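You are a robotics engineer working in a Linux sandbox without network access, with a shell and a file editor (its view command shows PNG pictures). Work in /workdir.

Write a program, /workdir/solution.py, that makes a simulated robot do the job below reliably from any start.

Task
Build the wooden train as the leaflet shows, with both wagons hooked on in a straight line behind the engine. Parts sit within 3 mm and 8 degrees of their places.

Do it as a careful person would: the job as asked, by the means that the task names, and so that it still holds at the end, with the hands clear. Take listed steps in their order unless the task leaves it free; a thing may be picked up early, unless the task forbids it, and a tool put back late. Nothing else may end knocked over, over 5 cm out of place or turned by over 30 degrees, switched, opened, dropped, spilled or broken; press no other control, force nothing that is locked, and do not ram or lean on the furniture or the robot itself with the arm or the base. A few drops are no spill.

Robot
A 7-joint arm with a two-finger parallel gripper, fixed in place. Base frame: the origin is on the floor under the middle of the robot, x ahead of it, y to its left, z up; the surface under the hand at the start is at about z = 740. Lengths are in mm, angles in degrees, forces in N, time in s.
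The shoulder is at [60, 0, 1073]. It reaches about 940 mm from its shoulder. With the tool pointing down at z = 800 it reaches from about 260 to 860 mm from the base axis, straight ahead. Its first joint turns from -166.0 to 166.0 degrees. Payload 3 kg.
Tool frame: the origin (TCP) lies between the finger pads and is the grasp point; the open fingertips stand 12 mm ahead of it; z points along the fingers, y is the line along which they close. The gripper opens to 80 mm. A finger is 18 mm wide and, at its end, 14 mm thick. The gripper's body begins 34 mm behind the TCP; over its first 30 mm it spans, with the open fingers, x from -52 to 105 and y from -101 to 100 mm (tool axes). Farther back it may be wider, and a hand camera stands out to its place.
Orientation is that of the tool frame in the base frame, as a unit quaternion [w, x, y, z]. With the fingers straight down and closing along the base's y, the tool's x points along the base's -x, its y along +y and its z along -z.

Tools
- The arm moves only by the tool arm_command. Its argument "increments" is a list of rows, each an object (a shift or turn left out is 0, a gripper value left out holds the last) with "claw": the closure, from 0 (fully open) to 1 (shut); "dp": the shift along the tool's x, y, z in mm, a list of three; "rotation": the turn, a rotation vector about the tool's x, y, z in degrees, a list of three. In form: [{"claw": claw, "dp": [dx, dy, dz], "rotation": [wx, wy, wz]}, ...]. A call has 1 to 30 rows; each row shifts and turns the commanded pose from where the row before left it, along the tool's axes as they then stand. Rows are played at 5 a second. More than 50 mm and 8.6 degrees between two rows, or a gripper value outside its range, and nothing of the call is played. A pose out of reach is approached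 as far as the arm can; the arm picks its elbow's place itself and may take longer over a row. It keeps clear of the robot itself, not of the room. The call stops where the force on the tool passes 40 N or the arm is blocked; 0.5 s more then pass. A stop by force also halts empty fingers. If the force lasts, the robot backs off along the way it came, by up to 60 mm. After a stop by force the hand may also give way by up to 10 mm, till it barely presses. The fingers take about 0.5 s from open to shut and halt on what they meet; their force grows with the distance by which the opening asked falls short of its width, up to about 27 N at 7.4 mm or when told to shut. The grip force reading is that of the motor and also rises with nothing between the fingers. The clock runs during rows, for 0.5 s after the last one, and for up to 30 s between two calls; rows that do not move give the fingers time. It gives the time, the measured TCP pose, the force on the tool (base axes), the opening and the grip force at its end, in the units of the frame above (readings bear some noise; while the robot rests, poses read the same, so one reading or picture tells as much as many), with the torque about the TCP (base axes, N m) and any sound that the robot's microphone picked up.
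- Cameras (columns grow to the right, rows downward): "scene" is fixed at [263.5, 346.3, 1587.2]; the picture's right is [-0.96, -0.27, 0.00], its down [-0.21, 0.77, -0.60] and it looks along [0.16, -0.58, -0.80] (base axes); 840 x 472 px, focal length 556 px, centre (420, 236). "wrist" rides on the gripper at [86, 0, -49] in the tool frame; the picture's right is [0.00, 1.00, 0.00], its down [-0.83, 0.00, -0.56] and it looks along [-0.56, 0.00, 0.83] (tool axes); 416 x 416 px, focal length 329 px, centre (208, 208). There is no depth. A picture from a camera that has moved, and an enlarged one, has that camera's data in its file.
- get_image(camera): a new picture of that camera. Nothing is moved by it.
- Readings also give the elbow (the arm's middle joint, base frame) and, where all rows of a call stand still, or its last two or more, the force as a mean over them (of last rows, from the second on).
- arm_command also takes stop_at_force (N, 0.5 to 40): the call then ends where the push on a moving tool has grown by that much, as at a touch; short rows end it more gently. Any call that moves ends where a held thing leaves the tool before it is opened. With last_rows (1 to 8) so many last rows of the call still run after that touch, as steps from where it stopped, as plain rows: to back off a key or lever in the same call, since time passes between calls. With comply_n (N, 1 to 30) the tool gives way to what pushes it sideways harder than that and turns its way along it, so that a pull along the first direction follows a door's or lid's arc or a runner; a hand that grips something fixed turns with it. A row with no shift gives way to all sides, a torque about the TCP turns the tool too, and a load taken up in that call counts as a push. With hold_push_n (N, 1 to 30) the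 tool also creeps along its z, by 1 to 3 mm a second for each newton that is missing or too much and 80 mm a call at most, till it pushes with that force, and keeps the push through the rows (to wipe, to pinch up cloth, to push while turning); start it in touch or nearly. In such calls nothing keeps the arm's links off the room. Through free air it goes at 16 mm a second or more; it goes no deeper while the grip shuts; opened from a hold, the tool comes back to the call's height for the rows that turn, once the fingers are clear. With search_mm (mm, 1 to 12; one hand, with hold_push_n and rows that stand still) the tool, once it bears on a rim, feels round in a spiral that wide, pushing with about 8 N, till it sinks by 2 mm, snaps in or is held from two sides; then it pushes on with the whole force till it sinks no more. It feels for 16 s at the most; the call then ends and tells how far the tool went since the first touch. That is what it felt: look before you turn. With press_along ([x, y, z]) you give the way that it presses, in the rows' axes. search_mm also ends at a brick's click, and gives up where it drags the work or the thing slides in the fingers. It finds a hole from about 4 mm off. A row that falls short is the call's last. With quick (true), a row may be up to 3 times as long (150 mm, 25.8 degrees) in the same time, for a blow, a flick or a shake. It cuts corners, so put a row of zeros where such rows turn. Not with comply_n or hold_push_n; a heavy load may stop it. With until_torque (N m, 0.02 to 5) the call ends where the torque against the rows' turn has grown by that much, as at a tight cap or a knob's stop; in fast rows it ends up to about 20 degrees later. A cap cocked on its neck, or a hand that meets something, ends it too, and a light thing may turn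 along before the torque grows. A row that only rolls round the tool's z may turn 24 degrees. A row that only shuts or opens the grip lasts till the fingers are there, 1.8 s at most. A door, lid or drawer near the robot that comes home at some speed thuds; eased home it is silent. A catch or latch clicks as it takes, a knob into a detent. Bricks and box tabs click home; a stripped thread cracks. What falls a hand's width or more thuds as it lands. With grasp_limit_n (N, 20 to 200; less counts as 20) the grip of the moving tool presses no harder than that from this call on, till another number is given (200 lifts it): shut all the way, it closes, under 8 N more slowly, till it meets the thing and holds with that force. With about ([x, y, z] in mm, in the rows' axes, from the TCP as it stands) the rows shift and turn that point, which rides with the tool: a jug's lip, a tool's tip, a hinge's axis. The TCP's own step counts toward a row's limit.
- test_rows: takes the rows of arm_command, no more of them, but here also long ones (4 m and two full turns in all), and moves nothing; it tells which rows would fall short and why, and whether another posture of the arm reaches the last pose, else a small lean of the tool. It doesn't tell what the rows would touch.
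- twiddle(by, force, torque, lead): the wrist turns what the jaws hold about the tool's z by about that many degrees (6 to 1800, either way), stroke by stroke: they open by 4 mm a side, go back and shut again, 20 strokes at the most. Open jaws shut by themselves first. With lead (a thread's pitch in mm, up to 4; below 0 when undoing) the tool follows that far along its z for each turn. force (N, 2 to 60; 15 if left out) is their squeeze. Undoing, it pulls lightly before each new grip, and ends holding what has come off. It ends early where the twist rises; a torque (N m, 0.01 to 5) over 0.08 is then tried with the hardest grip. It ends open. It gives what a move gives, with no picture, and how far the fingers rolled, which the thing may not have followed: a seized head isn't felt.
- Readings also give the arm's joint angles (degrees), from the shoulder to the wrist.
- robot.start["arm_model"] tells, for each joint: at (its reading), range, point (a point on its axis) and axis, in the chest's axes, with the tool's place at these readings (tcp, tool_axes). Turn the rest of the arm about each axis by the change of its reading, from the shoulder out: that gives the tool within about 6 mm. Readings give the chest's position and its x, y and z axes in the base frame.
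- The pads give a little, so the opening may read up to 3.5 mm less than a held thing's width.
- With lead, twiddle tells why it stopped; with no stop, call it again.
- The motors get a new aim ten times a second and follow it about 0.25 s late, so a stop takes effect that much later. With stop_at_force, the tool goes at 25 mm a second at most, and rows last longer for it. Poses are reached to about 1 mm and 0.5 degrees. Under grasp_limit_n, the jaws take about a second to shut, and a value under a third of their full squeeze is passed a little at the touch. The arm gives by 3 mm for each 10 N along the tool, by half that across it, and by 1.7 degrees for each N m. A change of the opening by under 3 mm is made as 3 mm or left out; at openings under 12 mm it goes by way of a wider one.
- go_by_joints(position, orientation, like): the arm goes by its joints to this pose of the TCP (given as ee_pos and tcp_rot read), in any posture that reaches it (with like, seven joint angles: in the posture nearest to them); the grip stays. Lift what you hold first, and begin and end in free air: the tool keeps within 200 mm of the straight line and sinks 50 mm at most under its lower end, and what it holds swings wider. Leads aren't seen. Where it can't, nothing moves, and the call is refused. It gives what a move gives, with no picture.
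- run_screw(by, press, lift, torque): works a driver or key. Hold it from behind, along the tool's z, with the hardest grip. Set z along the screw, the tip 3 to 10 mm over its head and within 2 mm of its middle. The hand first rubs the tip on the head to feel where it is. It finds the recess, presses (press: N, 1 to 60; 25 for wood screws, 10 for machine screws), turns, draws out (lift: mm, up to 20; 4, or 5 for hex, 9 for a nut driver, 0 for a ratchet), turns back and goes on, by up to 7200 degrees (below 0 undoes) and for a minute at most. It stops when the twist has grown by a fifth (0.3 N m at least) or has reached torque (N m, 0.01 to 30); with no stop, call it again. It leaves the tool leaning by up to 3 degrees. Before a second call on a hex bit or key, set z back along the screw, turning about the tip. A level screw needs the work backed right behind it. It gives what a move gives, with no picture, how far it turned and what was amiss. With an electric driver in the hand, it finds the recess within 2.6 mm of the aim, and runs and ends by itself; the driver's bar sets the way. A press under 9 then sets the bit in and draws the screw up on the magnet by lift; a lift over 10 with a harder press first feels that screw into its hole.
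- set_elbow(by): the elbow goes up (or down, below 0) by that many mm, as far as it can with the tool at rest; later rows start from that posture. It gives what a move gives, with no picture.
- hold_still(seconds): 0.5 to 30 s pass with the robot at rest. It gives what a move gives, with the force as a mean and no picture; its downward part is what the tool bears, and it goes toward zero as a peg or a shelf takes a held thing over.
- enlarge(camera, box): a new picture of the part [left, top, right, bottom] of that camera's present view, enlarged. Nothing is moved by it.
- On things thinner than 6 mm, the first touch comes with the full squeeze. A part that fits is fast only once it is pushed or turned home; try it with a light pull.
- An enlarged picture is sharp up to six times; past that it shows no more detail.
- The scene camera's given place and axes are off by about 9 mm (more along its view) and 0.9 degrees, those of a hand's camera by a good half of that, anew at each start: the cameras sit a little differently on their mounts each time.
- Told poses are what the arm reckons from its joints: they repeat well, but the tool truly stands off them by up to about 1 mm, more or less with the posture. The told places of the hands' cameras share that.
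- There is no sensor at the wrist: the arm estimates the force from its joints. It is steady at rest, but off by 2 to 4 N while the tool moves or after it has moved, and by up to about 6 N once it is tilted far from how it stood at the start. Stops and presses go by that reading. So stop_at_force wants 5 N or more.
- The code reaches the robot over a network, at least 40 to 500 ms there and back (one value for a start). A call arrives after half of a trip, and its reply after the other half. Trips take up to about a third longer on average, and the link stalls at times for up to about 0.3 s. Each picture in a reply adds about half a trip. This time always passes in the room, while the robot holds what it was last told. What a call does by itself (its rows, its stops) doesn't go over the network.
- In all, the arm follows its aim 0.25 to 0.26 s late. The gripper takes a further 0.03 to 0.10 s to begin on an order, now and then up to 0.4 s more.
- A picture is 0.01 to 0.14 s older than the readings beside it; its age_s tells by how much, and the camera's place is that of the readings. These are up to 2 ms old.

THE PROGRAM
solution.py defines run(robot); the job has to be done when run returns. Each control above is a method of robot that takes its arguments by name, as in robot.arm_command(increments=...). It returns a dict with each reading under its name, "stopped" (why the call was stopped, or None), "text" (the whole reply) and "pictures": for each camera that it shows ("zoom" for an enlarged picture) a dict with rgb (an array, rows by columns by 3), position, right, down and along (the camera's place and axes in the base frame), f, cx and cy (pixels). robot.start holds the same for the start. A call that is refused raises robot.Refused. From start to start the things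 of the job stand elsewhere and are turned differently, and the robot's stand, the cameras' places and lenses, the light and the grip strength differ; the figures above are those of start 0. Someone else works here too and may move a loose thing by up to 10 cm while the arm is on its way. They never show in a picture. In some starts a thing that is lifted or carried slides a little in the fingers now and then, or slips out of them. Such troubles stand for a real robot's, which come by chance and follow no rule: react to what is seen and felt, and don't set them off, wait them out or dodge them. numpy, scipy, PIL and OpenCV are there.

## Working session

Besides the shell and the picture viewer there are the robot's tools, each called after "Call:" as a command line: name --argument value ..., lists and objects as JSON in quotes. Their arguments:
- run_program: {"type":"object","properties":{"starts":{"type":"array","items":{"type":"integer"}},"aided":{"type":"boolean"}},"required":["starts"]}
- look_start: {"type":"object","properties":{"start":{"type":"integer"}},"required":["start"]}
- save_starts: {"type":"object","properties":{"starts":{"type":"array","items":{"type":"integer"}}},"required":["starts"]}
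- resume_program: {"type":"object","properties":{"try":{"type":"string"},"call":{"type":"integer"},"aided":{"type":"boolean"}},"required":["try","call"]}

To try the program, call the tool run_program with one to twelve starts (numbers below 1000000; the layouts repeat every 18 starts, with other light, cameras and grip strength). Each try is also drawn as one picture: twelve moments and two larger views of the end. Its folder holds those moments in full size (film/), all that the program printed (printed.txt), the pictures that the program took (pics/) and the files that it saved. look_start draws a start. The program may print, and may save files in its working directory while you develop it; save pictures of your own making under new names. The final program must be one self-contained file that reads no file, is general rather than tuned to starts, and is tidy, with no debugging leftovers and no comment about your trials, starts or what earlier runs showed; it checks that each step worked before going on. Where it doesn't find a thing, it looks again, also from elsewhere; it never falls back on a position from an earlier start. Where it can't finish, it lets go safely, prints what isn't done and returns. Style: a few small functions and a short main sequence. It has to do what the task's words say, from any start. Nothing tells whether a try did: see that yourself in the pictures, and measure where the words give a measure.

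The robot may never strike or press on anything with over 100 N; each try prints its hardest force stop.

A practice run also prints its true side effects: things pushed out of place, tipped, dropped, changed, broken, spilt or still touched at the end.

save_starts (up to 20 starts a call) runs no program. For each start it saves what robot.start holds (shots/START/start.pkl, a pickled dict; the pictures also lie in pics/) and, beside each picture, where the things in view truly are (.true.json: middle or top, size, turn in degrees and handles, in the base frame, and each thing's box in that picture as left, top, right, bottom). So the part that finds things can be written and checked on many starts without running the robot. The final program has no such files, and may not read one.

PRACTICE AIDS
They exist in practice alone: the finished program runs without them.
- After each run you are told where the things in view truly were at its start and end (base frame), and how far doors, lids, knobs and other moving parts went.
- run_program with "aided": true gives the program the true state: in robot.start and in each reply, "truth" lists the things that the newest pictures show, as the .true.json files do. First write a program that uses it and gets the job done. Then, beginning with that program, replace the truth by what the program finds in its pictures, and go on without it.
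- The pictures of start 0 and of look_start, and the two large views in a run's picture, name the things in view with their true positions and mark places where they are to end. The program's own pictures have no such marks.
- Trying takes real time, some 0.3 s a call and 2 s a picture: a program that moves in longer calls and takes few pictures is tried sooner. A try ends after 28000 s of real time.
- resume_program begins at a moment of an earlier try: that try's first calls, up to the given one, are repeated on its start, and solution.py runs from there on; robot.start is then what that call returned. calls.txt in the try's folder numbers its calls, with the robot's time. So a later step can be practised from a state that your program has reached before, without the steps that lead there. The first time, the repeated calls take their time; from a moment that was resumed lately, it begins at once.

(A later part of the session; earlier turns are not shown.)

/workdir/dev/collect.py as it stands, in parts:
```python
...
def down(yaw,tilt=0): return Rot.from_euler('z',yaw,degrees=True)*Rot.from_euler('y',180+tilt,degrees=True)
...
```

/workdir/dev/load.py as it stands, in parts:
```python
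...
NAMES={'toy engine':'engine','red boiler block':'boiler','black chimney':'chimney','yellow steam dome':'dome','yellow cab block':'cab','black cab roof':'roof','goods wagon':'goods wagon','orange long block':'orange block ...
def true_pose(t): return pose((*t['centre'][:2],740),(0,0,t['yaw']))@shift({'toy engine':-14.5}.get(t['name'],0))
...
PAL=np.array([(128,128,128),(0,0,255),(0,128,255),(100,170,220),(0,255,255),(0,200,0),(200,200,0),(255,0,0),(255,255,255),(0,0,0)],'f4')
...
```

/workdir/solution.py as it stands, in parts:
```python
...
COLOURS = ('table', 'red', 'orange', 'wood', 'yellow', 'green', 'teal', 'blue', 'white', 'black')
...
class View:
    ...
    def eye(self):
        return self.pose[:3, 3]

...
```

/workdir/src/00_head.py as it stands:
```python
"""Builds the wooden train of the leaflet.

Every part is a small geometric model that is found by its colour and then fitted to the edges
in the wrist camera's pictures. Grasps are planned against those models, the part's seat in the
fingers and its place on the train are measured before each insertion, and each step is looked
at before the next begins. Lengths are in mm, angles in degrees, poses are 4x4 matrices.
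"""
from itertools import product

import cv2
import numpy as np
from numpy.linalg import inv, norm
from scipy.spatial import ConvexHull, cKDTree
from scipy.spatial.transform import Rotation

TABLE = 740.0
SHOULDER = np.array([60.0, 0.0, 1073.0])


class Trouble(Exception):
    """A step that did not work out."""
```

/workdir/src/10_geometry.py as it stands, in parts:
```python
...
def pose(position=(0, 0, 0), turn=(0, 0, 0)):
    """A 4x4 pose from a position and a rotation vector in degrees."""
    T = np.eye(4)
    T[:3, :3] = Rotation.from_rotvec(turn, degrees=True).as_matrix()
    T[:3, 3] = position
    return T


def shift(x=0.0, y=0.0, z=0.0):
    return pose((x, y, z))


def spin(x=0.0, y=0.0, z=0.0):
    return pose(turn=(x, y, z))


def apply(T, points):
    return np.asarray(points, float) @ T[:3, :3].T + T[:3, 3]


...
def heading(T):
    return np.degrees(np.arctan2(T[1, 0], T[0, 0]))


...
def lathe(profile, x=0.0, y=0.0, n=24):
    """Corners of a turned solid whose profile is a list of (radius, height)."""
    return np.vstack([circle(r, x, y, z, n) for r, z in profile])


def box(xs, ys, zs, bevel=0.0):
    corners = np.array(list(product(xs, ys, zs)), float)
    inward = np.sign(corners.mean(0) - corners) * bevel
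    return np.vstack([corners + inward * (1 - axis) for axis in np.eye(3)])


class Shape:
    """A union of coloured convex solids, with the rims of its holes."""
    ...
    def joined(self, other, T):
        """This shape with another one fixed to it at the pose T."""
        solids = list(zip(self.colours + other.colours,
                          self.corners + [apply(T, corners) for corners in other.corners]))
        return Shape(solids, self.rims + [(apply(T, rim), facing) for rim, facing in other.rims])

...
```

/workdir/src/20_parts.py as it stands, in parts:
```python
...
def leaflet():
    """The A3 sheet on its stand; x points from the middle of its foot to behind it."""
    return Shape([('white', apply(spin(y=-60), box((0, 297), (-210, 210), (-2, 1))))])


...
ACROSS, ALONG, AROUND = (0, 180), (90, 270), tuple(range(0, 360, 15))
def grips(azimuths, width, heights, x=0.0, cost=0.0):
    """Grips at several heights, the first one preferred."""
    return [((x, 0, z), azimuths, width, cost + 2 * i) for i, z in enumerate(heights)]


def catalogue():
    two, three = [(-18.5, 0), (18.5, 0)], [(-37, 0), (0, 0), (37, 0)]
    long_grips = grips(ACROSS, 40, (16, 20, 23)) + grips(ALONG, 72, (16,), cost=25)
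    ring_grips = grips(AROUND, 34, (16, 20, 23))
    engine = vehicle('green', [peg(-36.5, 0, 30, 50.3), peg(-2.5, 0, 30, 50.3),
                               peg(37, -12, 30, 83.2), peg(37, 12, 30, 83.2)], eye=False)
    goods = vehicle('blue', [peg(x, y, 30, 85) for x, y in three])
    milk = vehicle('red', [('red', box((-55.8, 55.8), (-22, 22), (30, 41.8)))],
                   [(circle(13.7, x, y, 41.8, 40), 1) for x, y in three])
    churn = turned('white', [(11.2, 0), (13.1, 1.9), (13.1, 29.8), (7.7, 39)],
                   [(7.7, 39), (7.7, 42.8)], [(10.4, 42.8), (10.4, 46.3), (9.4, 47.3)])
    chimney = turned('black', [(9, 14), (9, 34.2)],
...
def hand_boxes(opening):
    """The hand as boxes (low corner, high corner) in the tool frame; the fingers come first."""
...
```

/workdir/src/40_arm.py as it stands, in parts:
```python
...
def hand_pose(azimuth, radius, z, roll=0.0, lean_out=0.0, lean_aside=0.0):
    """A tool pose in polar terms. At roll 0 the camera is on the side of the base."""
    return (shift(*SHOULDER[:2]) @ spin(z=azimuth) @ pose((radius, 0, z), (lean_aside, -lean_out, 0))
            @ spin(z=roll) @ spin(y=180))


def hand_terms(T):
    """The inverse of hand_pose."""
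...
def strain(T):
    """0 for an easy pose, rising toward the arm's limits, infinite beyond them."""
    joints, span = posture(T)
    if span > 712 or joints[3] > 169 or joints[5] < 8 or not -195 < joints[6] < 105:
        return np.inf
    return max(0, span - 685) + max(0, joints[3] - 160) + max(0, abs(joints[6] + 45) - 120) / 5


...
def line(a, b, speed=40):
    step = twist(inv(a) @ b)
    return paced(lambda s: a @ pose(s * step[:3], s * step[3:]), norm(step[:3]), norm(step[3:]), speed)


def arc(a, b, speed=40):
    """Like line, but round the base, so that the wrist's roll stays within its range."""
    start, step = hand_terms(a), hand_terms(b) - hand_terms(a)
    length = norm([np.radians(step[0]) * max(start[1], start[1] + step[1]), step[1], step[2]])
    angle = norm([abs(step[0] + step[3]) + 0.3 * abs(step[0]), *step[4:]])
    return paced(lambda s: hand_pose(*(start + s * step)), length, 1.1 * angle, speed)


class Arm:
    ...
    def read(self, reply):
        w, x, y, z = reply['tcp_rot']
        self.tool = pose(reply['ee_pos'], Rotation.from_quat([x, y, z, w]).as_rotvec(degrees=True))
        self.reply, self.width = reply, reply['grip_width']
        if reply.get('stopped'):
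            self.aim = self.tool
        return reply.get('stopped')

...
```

View /workdir/dev/a.png

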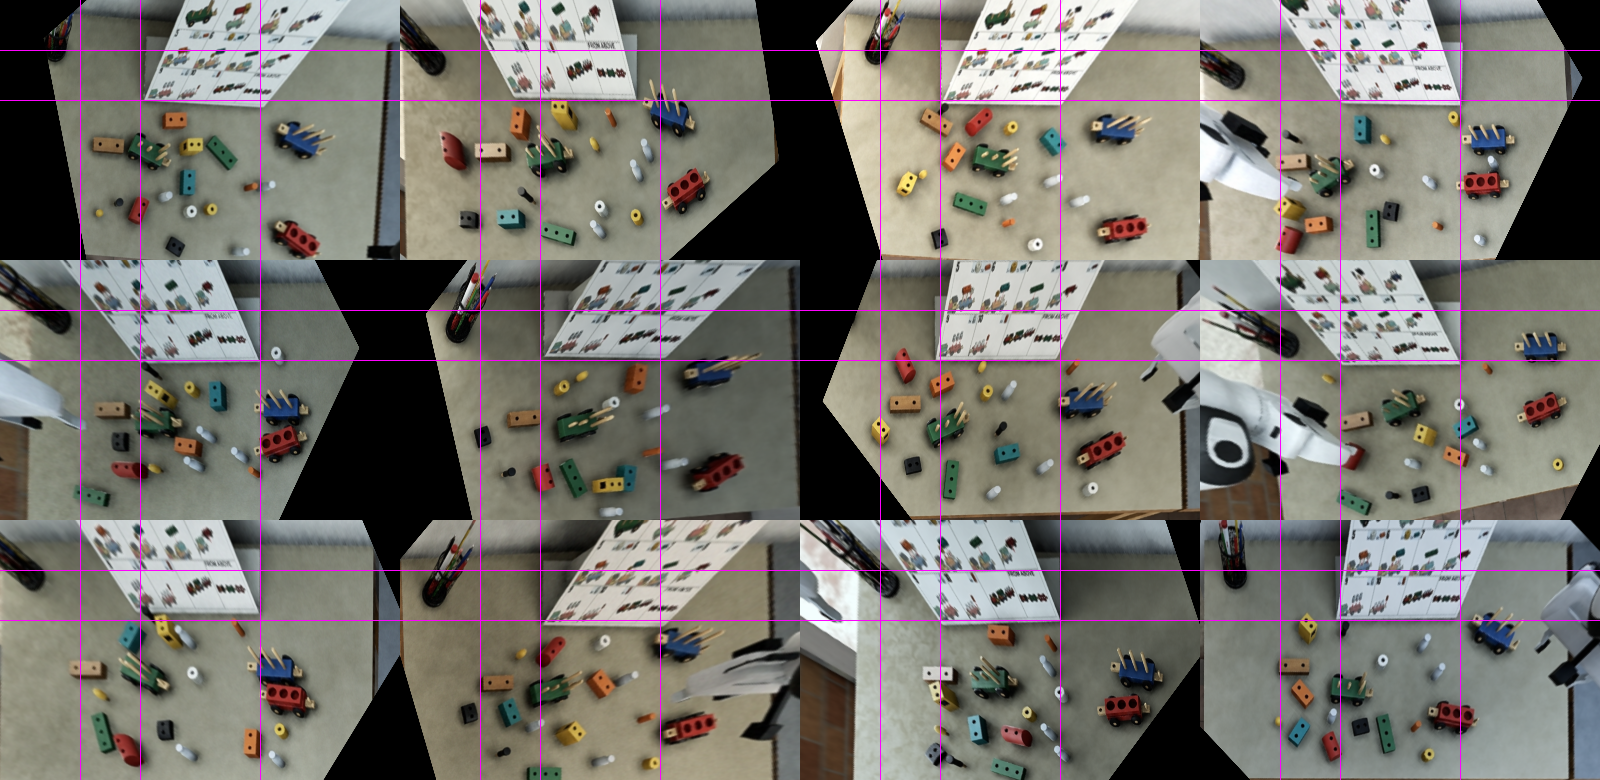

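```bash
cd /workdir
cat > src/50_plan.py <<'EOF'


# ---------------------------------------------------------------- room and reach

class Thing:
    """Something on the table. A vehicle's shape grows by the parts that are put on it."""

    def __init__(self, name, kind, T):
        self.name, self.kind, self.shape, self.pose = name, kind, kind.shape, T
        self.load, self.in_train = [], name == 'engine'

    @property
    def body(self):
        return self.shape, self.pose


def cloud(bodies):
    return np.vstack([apply(T, shape.skin) for shape, T in bodies]).astype(np.float32)


def gap(points, T, boxes, enough=25.0):
    """The least distance (up to `enough`) from the points to boxes given in the frame T."""
    least = enough
    for low, high in boxes:
        middle, half = apply(T, (low + high) / 2), (high - low) / 2
        extent = np.abs(T[:3, :3]) @ half + least
        near = points[points[:, 2] > middle[2] - extent[2]]
        near = near[np.abs(near[:, 0] - middle[0]) < extent[0]]
        near = near[np.abs(near[:, 1] - middle[1]) < extent[1]]
        if len(near):
            least = min(least, (np.abs((near - middle) @ T[:3, :3]) - half).max(1).min())
    return least


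def lowest(T, boxes):
    """The height over the table of the boxes' lowest corner."""
    return min(apply(T, boxes.mean(1))[:, 2] - np.ptp(boxes, axis=1) @ np.abs(T[2, :3]) / 2) - TABLE


def bounds(shape, T):
    """The box round a shape at the pose T."""
    corners = apply(T, np.vstack(shape.corners))
    return np.array([[corners.min(0), corners.max(0)]])


def raised(T, height):
    return shift(z=height) @ T


class Grasp:
    """A way to hold a thing: the tool's pose in the thing's frame, and the jaws' widths."""

    def __init__(self, tool, width, cost):
        self.tool, self.width, self.cost = tool, width, cost
        self.opening = min(width + 13, 80)
        self.boxes = hand_boxes(self.opening)

    def trouble(self, T, points):
        """The cost of using the grasp on the thing at T, among these obstacles."""
        tool = T @ self.tool
        cost = max(strain(tool), strain(raised(tool, 60)))
        if np.isfinite(cost):
            room = gap(points, tool, self.boxes, 14)
            cost += 200 / room - 200 / 14 if room > 2 else np.inf
        return cost


def grasps(thing):
    """Ways to hold a thing, the best first."""
    found = []
    for (point, azimuths, width, cost), tilt in product(thing.kind.grips, TILTS):
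        for azimuth in azimuths[:1] if thing.kind.turn == 0 else azimuths:
            grasp = Grasp(pose(point, (0, 0, azimuth)) @ spin(y=180 + tilt), width, cost + abs(tilt) / 2)
            lack = max(0, 2 - lowest(raised(grasp.tool, TABLE), grasp.boxes))
            grasp.tool = raised(grasp.tool, lack)
            if lack < 4 and gap(thing.shape.skin, grasp.tool, grasp.boxes, 2) > 1.5:
                found.append(grasp)
    return sorted(found, key=lambda grasp: grasp.cost)


def alike(kind, T):
    """The poses in which a thing looks as it does at T."""
    return [T @ spin(z=turn) for turn in range(0, 360, kind.turn or 15)]


def around(points, T, reach=330):
    return points[norm(points[:, :2] - T[:2, 3], axis=1) < reach]


def plan_move(thing, goals, points, ways=None):
    """The cheapest (cost, grasp, pose to pick from, pose to put at) for one of the goals."""
    starts = alike(thing.kind, thing.pose) if thing.kind.turn == 0 else [thing.pose]
    here, there, best = around(points, thing.pose), around(points, goals[0]), (np.inf, None, None, None)
    for grasp in ways or grasps(thing):
        if grasp.cost >= best[0]:
            break
        picks = np.array([grasp.trouble(T, here) for T in starts])
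        if grasp.cost + picks.min() < best[0]:
            puts = np.array([grasp.trouble(T, there) for T in goals])
            first, last = ([hand_terms(T @ grasp.tool)[3] for T in Ts] for Ts in (starts, goals))
            costs = grasp.cost + picks[:, None] + puts + np.abs(np.subtract.outer(first, last)) / 60
            i, j = np.unravel_index(costs.argmin(), costs.shape)
            if costs[i, j] < best[0]:
                best = costs[i, j], grasp, starts[i], goals[j]
    return best


def route(start, end, points, boxes):
    """Poses from one place to another: up, round the base at the least clear height, and down."""
    a, b = hand_terms(start), hand_terms(end)
    for room, radius, rise in product((15, 6), (2000, 560, 430), range(0, 331, 30)):
        z = max(a[2], b[2]) + rise
        corners = [hand_pose(t[0], min(t[1], limit), z, *t[3:])
                   for t, limit in ((a, 2000), (a, radius), (b, radius), (b, 2000))]
        level = [T for p, q in zip(corners, corners[1:]) if not np.allclose(p, q) for T in arc(p, q)]
        if z < 1150 and (rise < 130 or radius < 500) and all(
                np.isfinite(strain(T)) and gap(points, T, boxes, room) >= room for T in level):
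            return ((line(start, corners[0]) if z > a[2] + 1 else []) + level
                    + (line(corners[-1], end) if z > b[2] + 1 else [])) or [end]
    raise Trouble('no clear way for the hand')
EOF
sed -i 's/^ACROSS, ALONG, AROUND = .*/&\nTILTS = (0, 12, -12, 24, -24, 35, -35, 45, -45)/' src/20_parts.py
cat > src/25_steps.py <<'EOF'


# The leaflet's steps: part, the vehicle that takes it, its seat there, and how far it slides on.
STEPS = (
    ('boiler', 'engine', (-19.5, 0, 30), 20.3),
    ('cab', 'engine', (37, 0, 30), 53.2),
    ('roof', 'engine', (37, 0, 74), 9.2),
    ('dome', 'engine', (-2.5, 0, 56), 14),
    ('chimney', 'engine', (-36.5, 0, 56), 14),
    ('goods wagon', 'engine', (154, 0, 0), 14.5),
    ('orange block', 'goods wagon', (-18.5, 0, 30), 55),
    ('white ring', 'goods wagon', (37, 0, 30), 55),
    ('yellow ring', 'goods wagon', (-37, 0, 52), 33),
    ('teal block', 'goods wagon', (18.5, 0, 52), 33),
    ('plank', 'goods wagon', (0, 0, 74), 11),
    ('milk wagon', 'goods wagon', (154, 0, 0), 14.5),
    ('churn', 'milk wagon', (-37, 0, 30), 12),
    ('churn', 'milk wagon', (0, 0, 30), 12),
    ('churn', 'milk wagon', (37, 0, 30), 12),
    ('lamp', 'milk wagon', (77, 0, 18.5), 18),
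)
EOF
cat > dev/t_plan.py <<'EOF'
exec(open('/workdir/dev/load.py').read())
K=catalogue(); LEAF=leaflet(); BASE=Shape([('white',lathe([(105,0),(105,450)]))])
for n in map(int,sys.argv[1:]):
    F=pickle.load(open(f'dev/found{n}.pkl','rb'))
    truth=json.load(open(f'shots/{n}/pics/000_scene.true.json'))['things']
    th=[Thing(NAMES[t['name']],K[NAMES[t['name']]],true_pose(t)) for t in truth if t['name'] in NAMES]+[Thing('lamp',K['lamp'],F[-1]),Thing('spare plank',K['spare plank'],F[-11])]
    fix=[(LEAF,F[0]),(BASE,shift(60,0,740))]; out=[]; t0=time.time()
    E=th[0].pose
    lane=lambda t: (not t.in_train) and gap(cloud([t.body]),E,np.array([[(60,-42,0),(405,42,100)]]))<0
    out.append('lane:'+','.join(t.name for t in th if lane(t)))
    for name,car,seat,entry in STEPS:
        t=[x for x in th if x.name==name and not x.in_train][0]; c=[x for x in th if x.name==car][0]
        pts=cloud(fix+[x.body for x in th if x is not t and not (lane(x) and name not in [s[0] for s in STEPS[:5]])])
        cost,g,a,b=plan_move(t,alike(t.kind,c.pose@shift(*seat)),pts)
        if g is None: out.append(f'{name} NONE')
        elif cost>12: out.append(f'{name} {cost:.0f} t{np.degrees(np.arccos(-g.tool[2,2])):.0f}')
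        t.pose=c.pose@shift(*seat); t.in_train=True
    print(n,' | '.join(out),f'{time.time()-t0:.0f}s',flush=True)
EOF
export OMP_NUM_THREADS=1; (python3 dev/t_plan.py 0 1 2 3 4 5 & python3 dev/t_plan.py 6 7 9 10 11 12; wait)
```

```text
0 lane:teal block,lamp | boiler 23 t12 | cab 27 t0 | roof 24 t12 | dome 50 t12 | goods wagon 14 t24 | orange block NONE | white ring 59 t24 | teal block NONE | plank 60 t45 | churn 12 t0 | churn 12 t0 | churn 12 t0 | lamp 29 t0 5s
6 lane:yellow ring,churn | boiler 40 t35 | roof 13 t0 | dome 32 t0 | orange block NONE | white ring 59 t24 | yellow ring NONE | plank 19 t0 | churn NONE | churn 12 t0 | churn 28 t12 5s
7 lane:lamp | roof 44 t35 | dome 37 t0 | goods wagon 31 t35 | orange block NONE | white ring 93 t12 | teal block 15 t0 | plank 24 t12 | churn 12 t0 | churn 12 t0 | churn 12 t0 | lamp NONE 5s
1 lane:dome,goods wagon,churn | cab 13 t12 | roof 18 t12 | dome 31 t0 | goods wagon 14 t24 | orange block NONE | white ring 59 t24 | teal block 21 t12 | plank 29 t12 | churn 12 t0 | churn 12 t0 | churn 47 t12 | lamp 45 t12 6s
9 lane:orange block | boiler 18 t12 | roof 20 t0 | dome 32 t0 | orange block NONE | white ring 64 t24 | plank 18 t0 | churn 12 t0 | churn 12 t0 | churn 12 t0 | lamp 28 t35 5s
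2 lane:churn,churn | boiler 34 t24 | roof 20 t12 | dome 31 t0 | goods wagon 14 t24 | orange block NONE | white ring 58 t24 | yellow ring 16 t0 | teal block 34 t0 | plank 18 t0 | churn 12 t0 | churn NONE | churn 54 t12 | lamp 18 t12 6s
10 lane:goods wagon,orange block,churn | boiler 14 t12 | roof 12 t0 | dome 31 t0 | chimney 13 t12 | goods wagon 14 t24 | orange block NONE | white ring 74 t24 | teal block NONE | plank 39 t35 | churn 30 t12 | churn 27 t12 | churn NONE 6s
3 lane:dome,teal block | cab 25 t24 | roof 12 t0 | dome 31 t0 | orange block NONE | white ring 62 t24 | yellow ring 18 t0 | teal block NONE | plank 24 t12 | churn 12 t0 | churn 12 t0 | churn 12 t0 | lamp 57 t12 5s
11 lane:white ring,churn | boiler 17 t12 | cab 13 t0 | roof 43 t24 | dome 49 t12 | chimney 25 t24 | goods wagon 14 t24 | orange block NONE | white ring 92 t24 | teal block 17 t12 | plank 30 t12 | churn 12 t0 | churn 12 t0 | churn NONE | lamp 15 t0 5s
4 lane:goods wagon,churn | boiler 17 t12 | roof 20 t0 | dome 49 t12 | orange block NONE | white ring NONE | yellow ring 15 t0 | teal block 26 t24 | plank 32 t12 | churn 12 t0 | churn 12 t0 | churn NONE 4s
12 lane:milk wagon | cab NONE | roof 16 t0 | dome 31 t0 | chimney 12 t12 | orange block NONE | white ring 59 t24 | yellow ring 18 t12 | plank 18 t0 | churn 12 t0 | churn 12 t0 | churn 13 t0 | lamp 13 t0 5s
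5 lane:white ring,churn | boiler 16 t12 | cab 41 t24 | roof 12 t0 | dome 33 t0 | orange block NONE | white ring NONE | yellow ring 17 t0 | teal block 19 t12 | plank 30 t24 | churn 12 t0 | churn 44 t35 | churn NONE | lamp 12 t0 5s
```

```bash
cd /workdir; python3 - <<'EOF'
s=open('src/20_parts.py').read()
s=s.replace("(16, 20, 23)) + grips(ALONG, 72","(16, 20, 25)) + grips(ALONG, 72").replace("ring_grips = grips(AROUND, 34, (16, 20, 23))","ring_grips = grips(AROUND, 34, (16, 20, 25))")
open('src/20_parts.py','w').write(s)
s=open('src/00_head.py').read()
s=s.replace("from itertools import product\n","from collections import namedtuple\nfrom functools import lru_cache\nfrom itertools import product\n").replace("ConvexHull, cKDTree","ConvexHull, cKDTree")
open('src/00_head.py','w').write(s)
EOF
cat > src/50_plan.py <<'EOF'


# ---------------------------------------------------------------- room and reach

Move = namedtuple('Move', 'cost thing grasp start goal')
NO_MOVE = Move(np.inf, None, None, None, None)


class Thing:
    """Something on the table. A vehicle's shape grows by the parts that are put on it."""

    def __init__(self, name, kind, T):
        self.name, self.kind, self.shape, self.pose = name, kind, kind.shape, T
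        self.load, self.loose = [], bool(kind.grips) and name != 'engine'

    @property
    def body(self):
        return self.shape, self.pose


def cloud(bodies):
    return np.vstack([apply(T, shape.skin) for shape, T in bodies]).astype(np.float32)


def gaps(points, T, boxes, enough=25.0):
    """For boxes given in the frame T, the distance (up to `enough`) to the nearest point."""
    found = np.full(len(boxes), float(enough))
    for i, (low, high) in enumerate(boxes):
        middle, half = apply(T, (low + high) / 2), (high - low) / 2
        extent = np.abs(T[:3, :3]) @ (half + enough)
        near = points[points[:, 2] > middle[2] - extent[2]]
        near = near[np.abs(near[:, 0] - middle[0]) < extent[0]]
        near = near[np.abs(near[:, 1] - middle[1]) < extent[1]]
        found[i] = (np.abs((near - middle) @ T[:3, :3]) - half).max(1).min(initial=enough)
    return found


def lowest(T, boxes):
    """The height of the boxes' lowest corner."""
    return min(apply(T, boxes.mean(1))[:, 2] - np.ptp(boxes, axis=1) @ np.abs(T[2, :3]) / 2)


def bounds(shape, T=np.eye(4)):
    """The box round a shape at the pose T."""
    corners = apply(T, np.vstack(shape.corners))
    return np.array([[corners.min(0), corners.max(0)]])


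def raised(T, height):
    return shift(z=height) @ T


def around(points, T, reach=330):
    return points[norm(points[:, :2] - T[:2, 3], axis=1) < reach]


class Grasp:
    """A way to hold a thing: the tool's pose in the thing's frame, and the jaws' widths."""

    def __init__(self, tool, width, cost):
        self.tool, self.width, self.cost = tool, width, cost
        self.opening = min(width + 13, 80)
        self.boxes = hand_boxes(self.opening)

    def bother(self, T, points):
        """The cost of using the grasp on the thing at T, among these obstacles."""
        tool = T @ self.tool
        cost = max(strain(tool), strain(raised(tool, 60)))
        if np.isfinite(cost):
            room = gaps(points, tool, self.boxes, 12)
            cost += np.sum(100 / room - 100 / 12) if room.min() > 2 else np.inf
        return cost


@lru_cache(maxsize=None)
def grasps(kind, shape):
    """Ways to hold an upright thing, the best first."""
    found = []
    for (point, azimuths, width, cost), tilt in product(kind.grips, TILTS):
        for azimuth in azimuths[:1] if kind.turn == 0 else azimuths:
            grasp = Grasp(pose(point, (0, 0, azimuth)) @ spin(y=180 + tilt), width, cost + abs(tilt))
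            lack = max(0, 2 - lowest(grasp.tool, grasp.boxes))
            grasp.tool = raised(grasp.tool, lack)
            if lack < 4 and gaps(shape.skin, grasp.tool, grasp.boxes, 2).min() > 1.5:
                found.append(grasp)
    return sorted(found, key=lambda grasp: grasp.cost)


def alike(kind, T):
    """The poses in which a thing looks as it does at T."""
    return [T @ spin(z=turn) for turn in range(0, 360, kind.turn or 15)]


def best_move(thing, goal, points):
    """The cheapest way to move a thing to a goal among obstacles; with no goal, to pick it up."""
    starts = alike(thing.kind, thing.pose) if thing.kind.turn == 0 else [thing.pose]
    here, best = around(points, thing.pose), NO_MOVE
    goals, there = (starts, None) if goal is None else (alike(thing.kind, goal), around(points, goal))
    for grasp in grasps(thing.kind, thing.shape):
        if grasp.cost >= best.cost:
            break
        costs = np.array([[grasp.cost + grasp.bother(T, here)] for T in starts])
        if goal is not None and costs.min() < best.cost:
            first, last = ([hand_terms(T @ grasp.tool)[3] for T in Ts] for Ts in (starts, goals))
            costs = costs + [grasp.bother(T, there) for T in goals]
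            costs += np.abs(np.subtract.outer(first, last)) / 60
        i, j = np.unravel_index(costs.argmin(), costs.shape)
        if costs[i, j] < best.cost:
            best = Move(costs[i, j], thing, grasp, starts[i], goals[j])
    return best


def route(start, end, points, boxes):
    """Poses from one place to another: up, round the base at the least clear height, and down."""
    a, b = hand_terms(start), hand_terms(end)
    ways = sorted(product((2000, 560, 430), range(0, 331, 30)), key=lambda w: w[1] + 6e4 / w[0])
    for room, (radius, rise) in product((15, 6), ways):
        z = max(a[2], b[2]) + rise
        corners = [hand_pose(t[0], min(t[1], limit), z, *t[3:])
                   for t, limit in ((a, 2000), (a, radius), (b, radius), (b, 2000))]
        level = [T for p, q in zip(corners, corners[1:]) if not np.allclose(p, q) for T in arc(p, q)]
        if z < 1150 and all(np.isfinite(strain(T)) and gaps(points, T, boxes, room).min() >= room
                            for T in level):
            return ((line(start, corners[0]) if z > a[2] + 1 else []) + level
                    + (line(corners[-1], end) if z > b[2] + 1 else [])) or [end]
    raise Trouble('no clear way for the hand')


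class Layout:
    """Where everything is, and what to move next."""

    def __init__(self):
        self.kinds, self.things, self.area, self.done = catalogue(), [], None, 0
        self.fixtures = [(Shape([('white', lathe([(105, 0), (105, 450)]))]), shift(60, 0, TABLE))]

    def named(self, name):
        return [thing for thing in self.things if thing.name == name]

    def bodies(self, *but):
        return self.fixtures + [thing.body for thing in self.things if thing not in but]

    def seat(self, step):
        """Where the part of a step belongs, as the train stands now."""
        _, carrier, place, _ = STEPS[step]
        if self.named(carrier)[0].loose:
            return self.seat([s[0] for s in STEPS].index(carrier)) @ shift(*place)
        return self.named(carrier)[0].pose @ shift(*place)

    def coming(self, until):
        """The bodies that the train gains before a step."""
        return [(self.kinds[STEPS[step][0]].shape, self.seat(step)) for step in range(self.done, until)]

    def next_move(self):
        """The move that does the next step, or one that makes room for it; and which it is."""
        goal, loose = self.seat(self.done), [thing for thing in self.things if thing.loose]
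        parts = sorted(self.named(STEPS[self.done][0]), key=lambda t: norm(t.pose[:2, 3] - goal[:2, 3]))
        now, new = self.bodies(*loose), self.coming(self.done + 1)
        for thing in loose:
            if thing is parts[0] or norm(thing.pose[:2, 3] - goal[:2, 3]) > 250:
                continue
            before, after = (best_move(thing, None, cloud(b)).cost for b in (now, now + new))
            covered = gaps(cloud([thing.body]), goal, bounds(new[0][0]))[0] < 12
            if covered or after > max(40, before + 20):
                return self.parking(thing), False
        move = best_move(parts[0], goal, cloud(self.bodies(parts[0])))
        if move.cost > 70:
            other = self.hindrance(parts[0], goal, move.cost - 40)
            if other or move is NO_MOVE:
                return self.parking(other or parts[0]), False
        return move, True

    def hindrance(self, thing, goal, limit):
        """A loose thing without which a move would cost less than the limit."""
        others = [t for t in self.things if t.loose and t is not thing]
        move = best_move(thing, goal, cloud(self.bodies(thing, *others)))
        if move.cost >= limit:
            return None
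        bother = [sum(move.grasp.bother(T, cloud([other.body])) for T in (move.start, move.goal))
                  for other in others]
        return others[np.argmax(bother)] if others else None

    def spots(self, thing):
        """Free places on the table, away from the train and within easy reach, the best first."""
        low, high = self.area.min_bound, self.area.max_bound
        grid = np.array(list(product(*(np.arange(a, b, 15) for a, b in zip(low, high)))))
        inside = (grid @ self.area.equations[:, :2].T + self.area.equations[:, 2]).max(1)
        size = norm(thing.shape.skin[:, :2], axis=1).max()
        others, train = (cKDTree(cloud(b)[::3, :2]).query(grid)[0] - size
                         for b in (self.bodies(thing), self.coming(len(STEPS))))
        radius, way = norm(grid - SHOULDER[:2], axis=1), norm(grid - thing.pose[:2, 3], axis=1)
        cost = (np.maximum(0, 60 - others) + np.maximum(0, 90 - train) / 2 + way / 20
                + np.maximum(0, np.abs(radius - 500) - 140) / 2)
        cost[(inside > -size) | (others < 15) | (train < 25)] = np.inf
        while np.isfinite(cost.min()):
            best = grid[cost.argmin()]
            cost[norm(grid - best, axis=1) < 40] = np.inf
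            yield best

    def parking(self, thing, depth=0):
        """A move to a free place from which the thing can later go to its seat."""
        points = cloud(self.bodies(thing))
        if best_move(thing, None, points).cost > 90 and depth < 3:
            other = self.hindrance(thing, None, best_move(thing, None, points).cost - 40)
            if other:
                return self.parking(other, depth + 1)
        step = max(i for i, s in enumerate(STEPS) if s[0] == thing.name)
        later = cloud(self.bodies(*[t for t in self.things if t.loose and t.name in
                                    [s[0] for s in STEPS[:step]]], thing) + self.coming(step))
        best, least = NO_MOVE, np.inf
        for rank, spot in zip(range(8), self.spots(thing)):
            for turn in (0, 90, 45, -45) if thing.kind.turn else (0,):
                goal = pose((*spot, TABLE), (0, 0, heading(self.seat(step)) + turn))
                move = best_move(thing, goal, points)
                if move.cost + 8 * rank < least:
                    onward = best_move(Thing(thing.name, thing.kind, goal), self.seat(step), later)
                    if move.cost + 8 * rank + onward.cost < least:
                        best, least = move, move.cost + 8 * rank + onward.cost
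        if best is NO_MOVE:
            raise Trouble(f'no way to move the {thing.name}')
        return best
EOF
cat > dev/t_plan.py <<'EOF'
exec(open('/workdir/dev/load.py').read())
LEAF=leaflet()
for n in map(int,sys.argv[1:]):
    L=Layout(); K=L.kinds
    F=pickle.load(open(f'dev/found{n}.pkl','rb'))
    truth=json.load(open(f'shots/{n}/pics/000_scene.true.json'))['things']
    L.things=[Thing(NAMES[t['name']],K[NAMES[t['name']]],true_pose(t)) for t in truth if t['name'] in NAMES]+[Thing('lamp',K['lamp'],F[-1]),Thing('spare plank',K['spare plank'],F[-11])]
    L.area=ConvexHull(np.vstack([cloud([t.body for t in L.things])[:,:2],apply(F[0],[(0,-210,0),(0,210,0)])[:,:2]]))
    L.fixtures.append((LEAF,F[0])); out=[]; t0=time.time()
    try:
      for it in range(40):
        if L.done==16: break
        m,final=L.next_move(); t=m.thing; tl=np.degrees(np.arccos(np.clip(-m.grasp.tool[2,2],-1,1)))
        if not final: out.append(f'PARK {t.name} {m.cost:.0f} t{tl:.0f}')
        elif m.cost>35 or tl>1: out.append(f'{t.name} {m.cost:.0f} t{tl:.0f}')
        t.pose=m.goal
        if final:
            t.loose=False; c=L.named(STEPS[L.done][1])[0]
            if 'wagon' not in t.name: c.shape=c.shape.joined(t.shape,inv(c.pose)@t.pose); L.things.remove(t)
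            L.done+=1
    except Trouble as e: out.append(f'TROUBLE {e}')
    print(n,L.done,' | '.join(out),f'{time.time()-t0:.0f}s',flush=True)
EOF
export OMP_NUM_THREADS=1; (python3 dev/t_plan.py 0 1 2 3 4 5 & python3 dev/t_plan.py 6 7 9 10 11 12; wait)
```

```text
6 16 boiler 56 t35 | PARK yellow ring 0 t0 | PARK churn 2 t0 | PARK orange block 30 t0 | churn 32 t12 14s
0 16 boiler 21 t12 | roof 27 t12 | dome 62 t12 | chimney 15 t12 | PARK teal block 6 t0 | goods wagon 26 t24 | PARK orange block 29 t0 | PARK plank 15 t0 | PARK lamp 0 t0 18s
7 16 roof 51 t35 | dome 40 t0 | chimney 15 t12 | goods wagon 49 t35 | plank 28 t12 | PARK lamp 0 t0 10s
1 16 roof 21 t12 | chimney 14 t12 | goods wagon 23 t12 | teal block 23 t12 | plank 32 t12 | PARK churn 0 t0 11s
9 16 boiler 21 t12 | goods wagon 13 t12 | lamp 39 t24 7s
2 16 boiler 33 t12 | roof 21 t12 | PARK churn 0 t0 | goods wagon 25 t12 | orange block 73 t0 | white ring 44 t12 | PARK churn 0 t0 | lamp 21 t12 13s
10 16 chimney 17 t12 | PARK orange block 3 t0 | PARK churn 0 t0 | goods wagon 25 t12 | PARK churn 14 t12 | teal block 88 t45 | plank 55 t35 | churn 31 t12 | churn 32 t12 16s
3 16 cab 29 t12 | PARK teal block 1 t0 | PARK orange block 25 t0 | white ring 36 t0 | plank 27 t12 | lamp 62 t12 12s
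4 5 boiler 18 t12 | dome 60 t12 | TROUBLE no way to move the orange block 10s
11 16 boiler 21 t12 | roof 45 t24 | dome 59 t12 | chimney 35 t24 | PARK white ring 0 t0 | PARK churn 2 t0 | goods wagon 26 t24 | PARK orange block 35 t0 | teal block 19 t12 | plank 38 t12 31s
5 16 boiler 20 t12 | cab 41 t24 | dome 36 t0 | PARK white ring 0 t0 | PARK churn 0 t0 | PARK orange block 27 t24 | teal block 21 t12 | plank 34 t12 | churn 60 t35 19s
12 16 PARK cab 38 t24 | chimney 15 t12 | goods wagon 12 t12 | yellow ring 19 t12 9s
```

```bash
cd /workdir; cat >> dev/load.py <<'EOF'
def draw_layout(L,extra=(),S=0.6,tools=()):
    c=L.area.points.mean(0); im=np.full((600,700,3),170,'u1')
    px=lambda p:np.c_[350-(p[:,1]-c[1])*S,300-(p[:,0]-c[0])*S].round().astype('i4')
    cv2.polylines(im,[px(L.area.points[L.area.vertices])],True,(0,0,0),1)
    for sh,T in L.bodies():
        for col,cs in sorted(zip(sh.colours,sh.corners),key=lambda x:x[1][:,2].max()): cv2.fillConvexPoly(im,cv2.convexHull(px(apply(T,cs))),PAL[COLOURS.index(col)].tolist())
    for sh,T in extra:
        for cs in sh.corners: cv2.polylines(im,[cv2.convexHull(px(apply(T,cs)))],True,(255,0,255),1)
    for T,bx in tools:
        for b in bx[:8]: cv2.polylines(im,[cv2.convexHull(px(apply(T,box(*b.T))))],True,(0,80,0),1)
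    return im
EOF
sed -i 's/^    print(n,L.done.*/&\n    cv2.imwrite(f"dev\/l{n%2}.png",draw_layout(L,L.coming(16)))/' dev/t_plan.py
cat > /tmp/x.py <<'EOF'
import sys; sys.argv=['','4']
exec(open('dev/t_plan.py').read())
t=L.named('orange block')[0]; pts=cloud(L.bodies(t)); print(best_move(t,None,pts).cost,best_move(t,None,cloud(L.bodies(*[x for x in L.things if x.loose]))).cost)
print(list(L.spots(t))[:10])
EOF
python3 /tmp/x.py
```

```text
4 5 boiler 18 t12 | dome 60 t12 | TROUBLE no way to move the orange block 9s
1.4989285227592237 0.0
[array([ 394.14028931, -168.70001221]), array([ 409.14028931, -123.70001221]), array([409.14028931, -78.70001221]), array([424.14028931, -33.70001221]), array([454.14028931,  -3.70001221]), array([454.14028931,  41.29998779]), array([379.14028931, -48.70001221]), array([ 664.14028931, -108.70001221]), array([499.14028931,  -3.70001221]), array([ 664.14028931, -153.70001221])]
```

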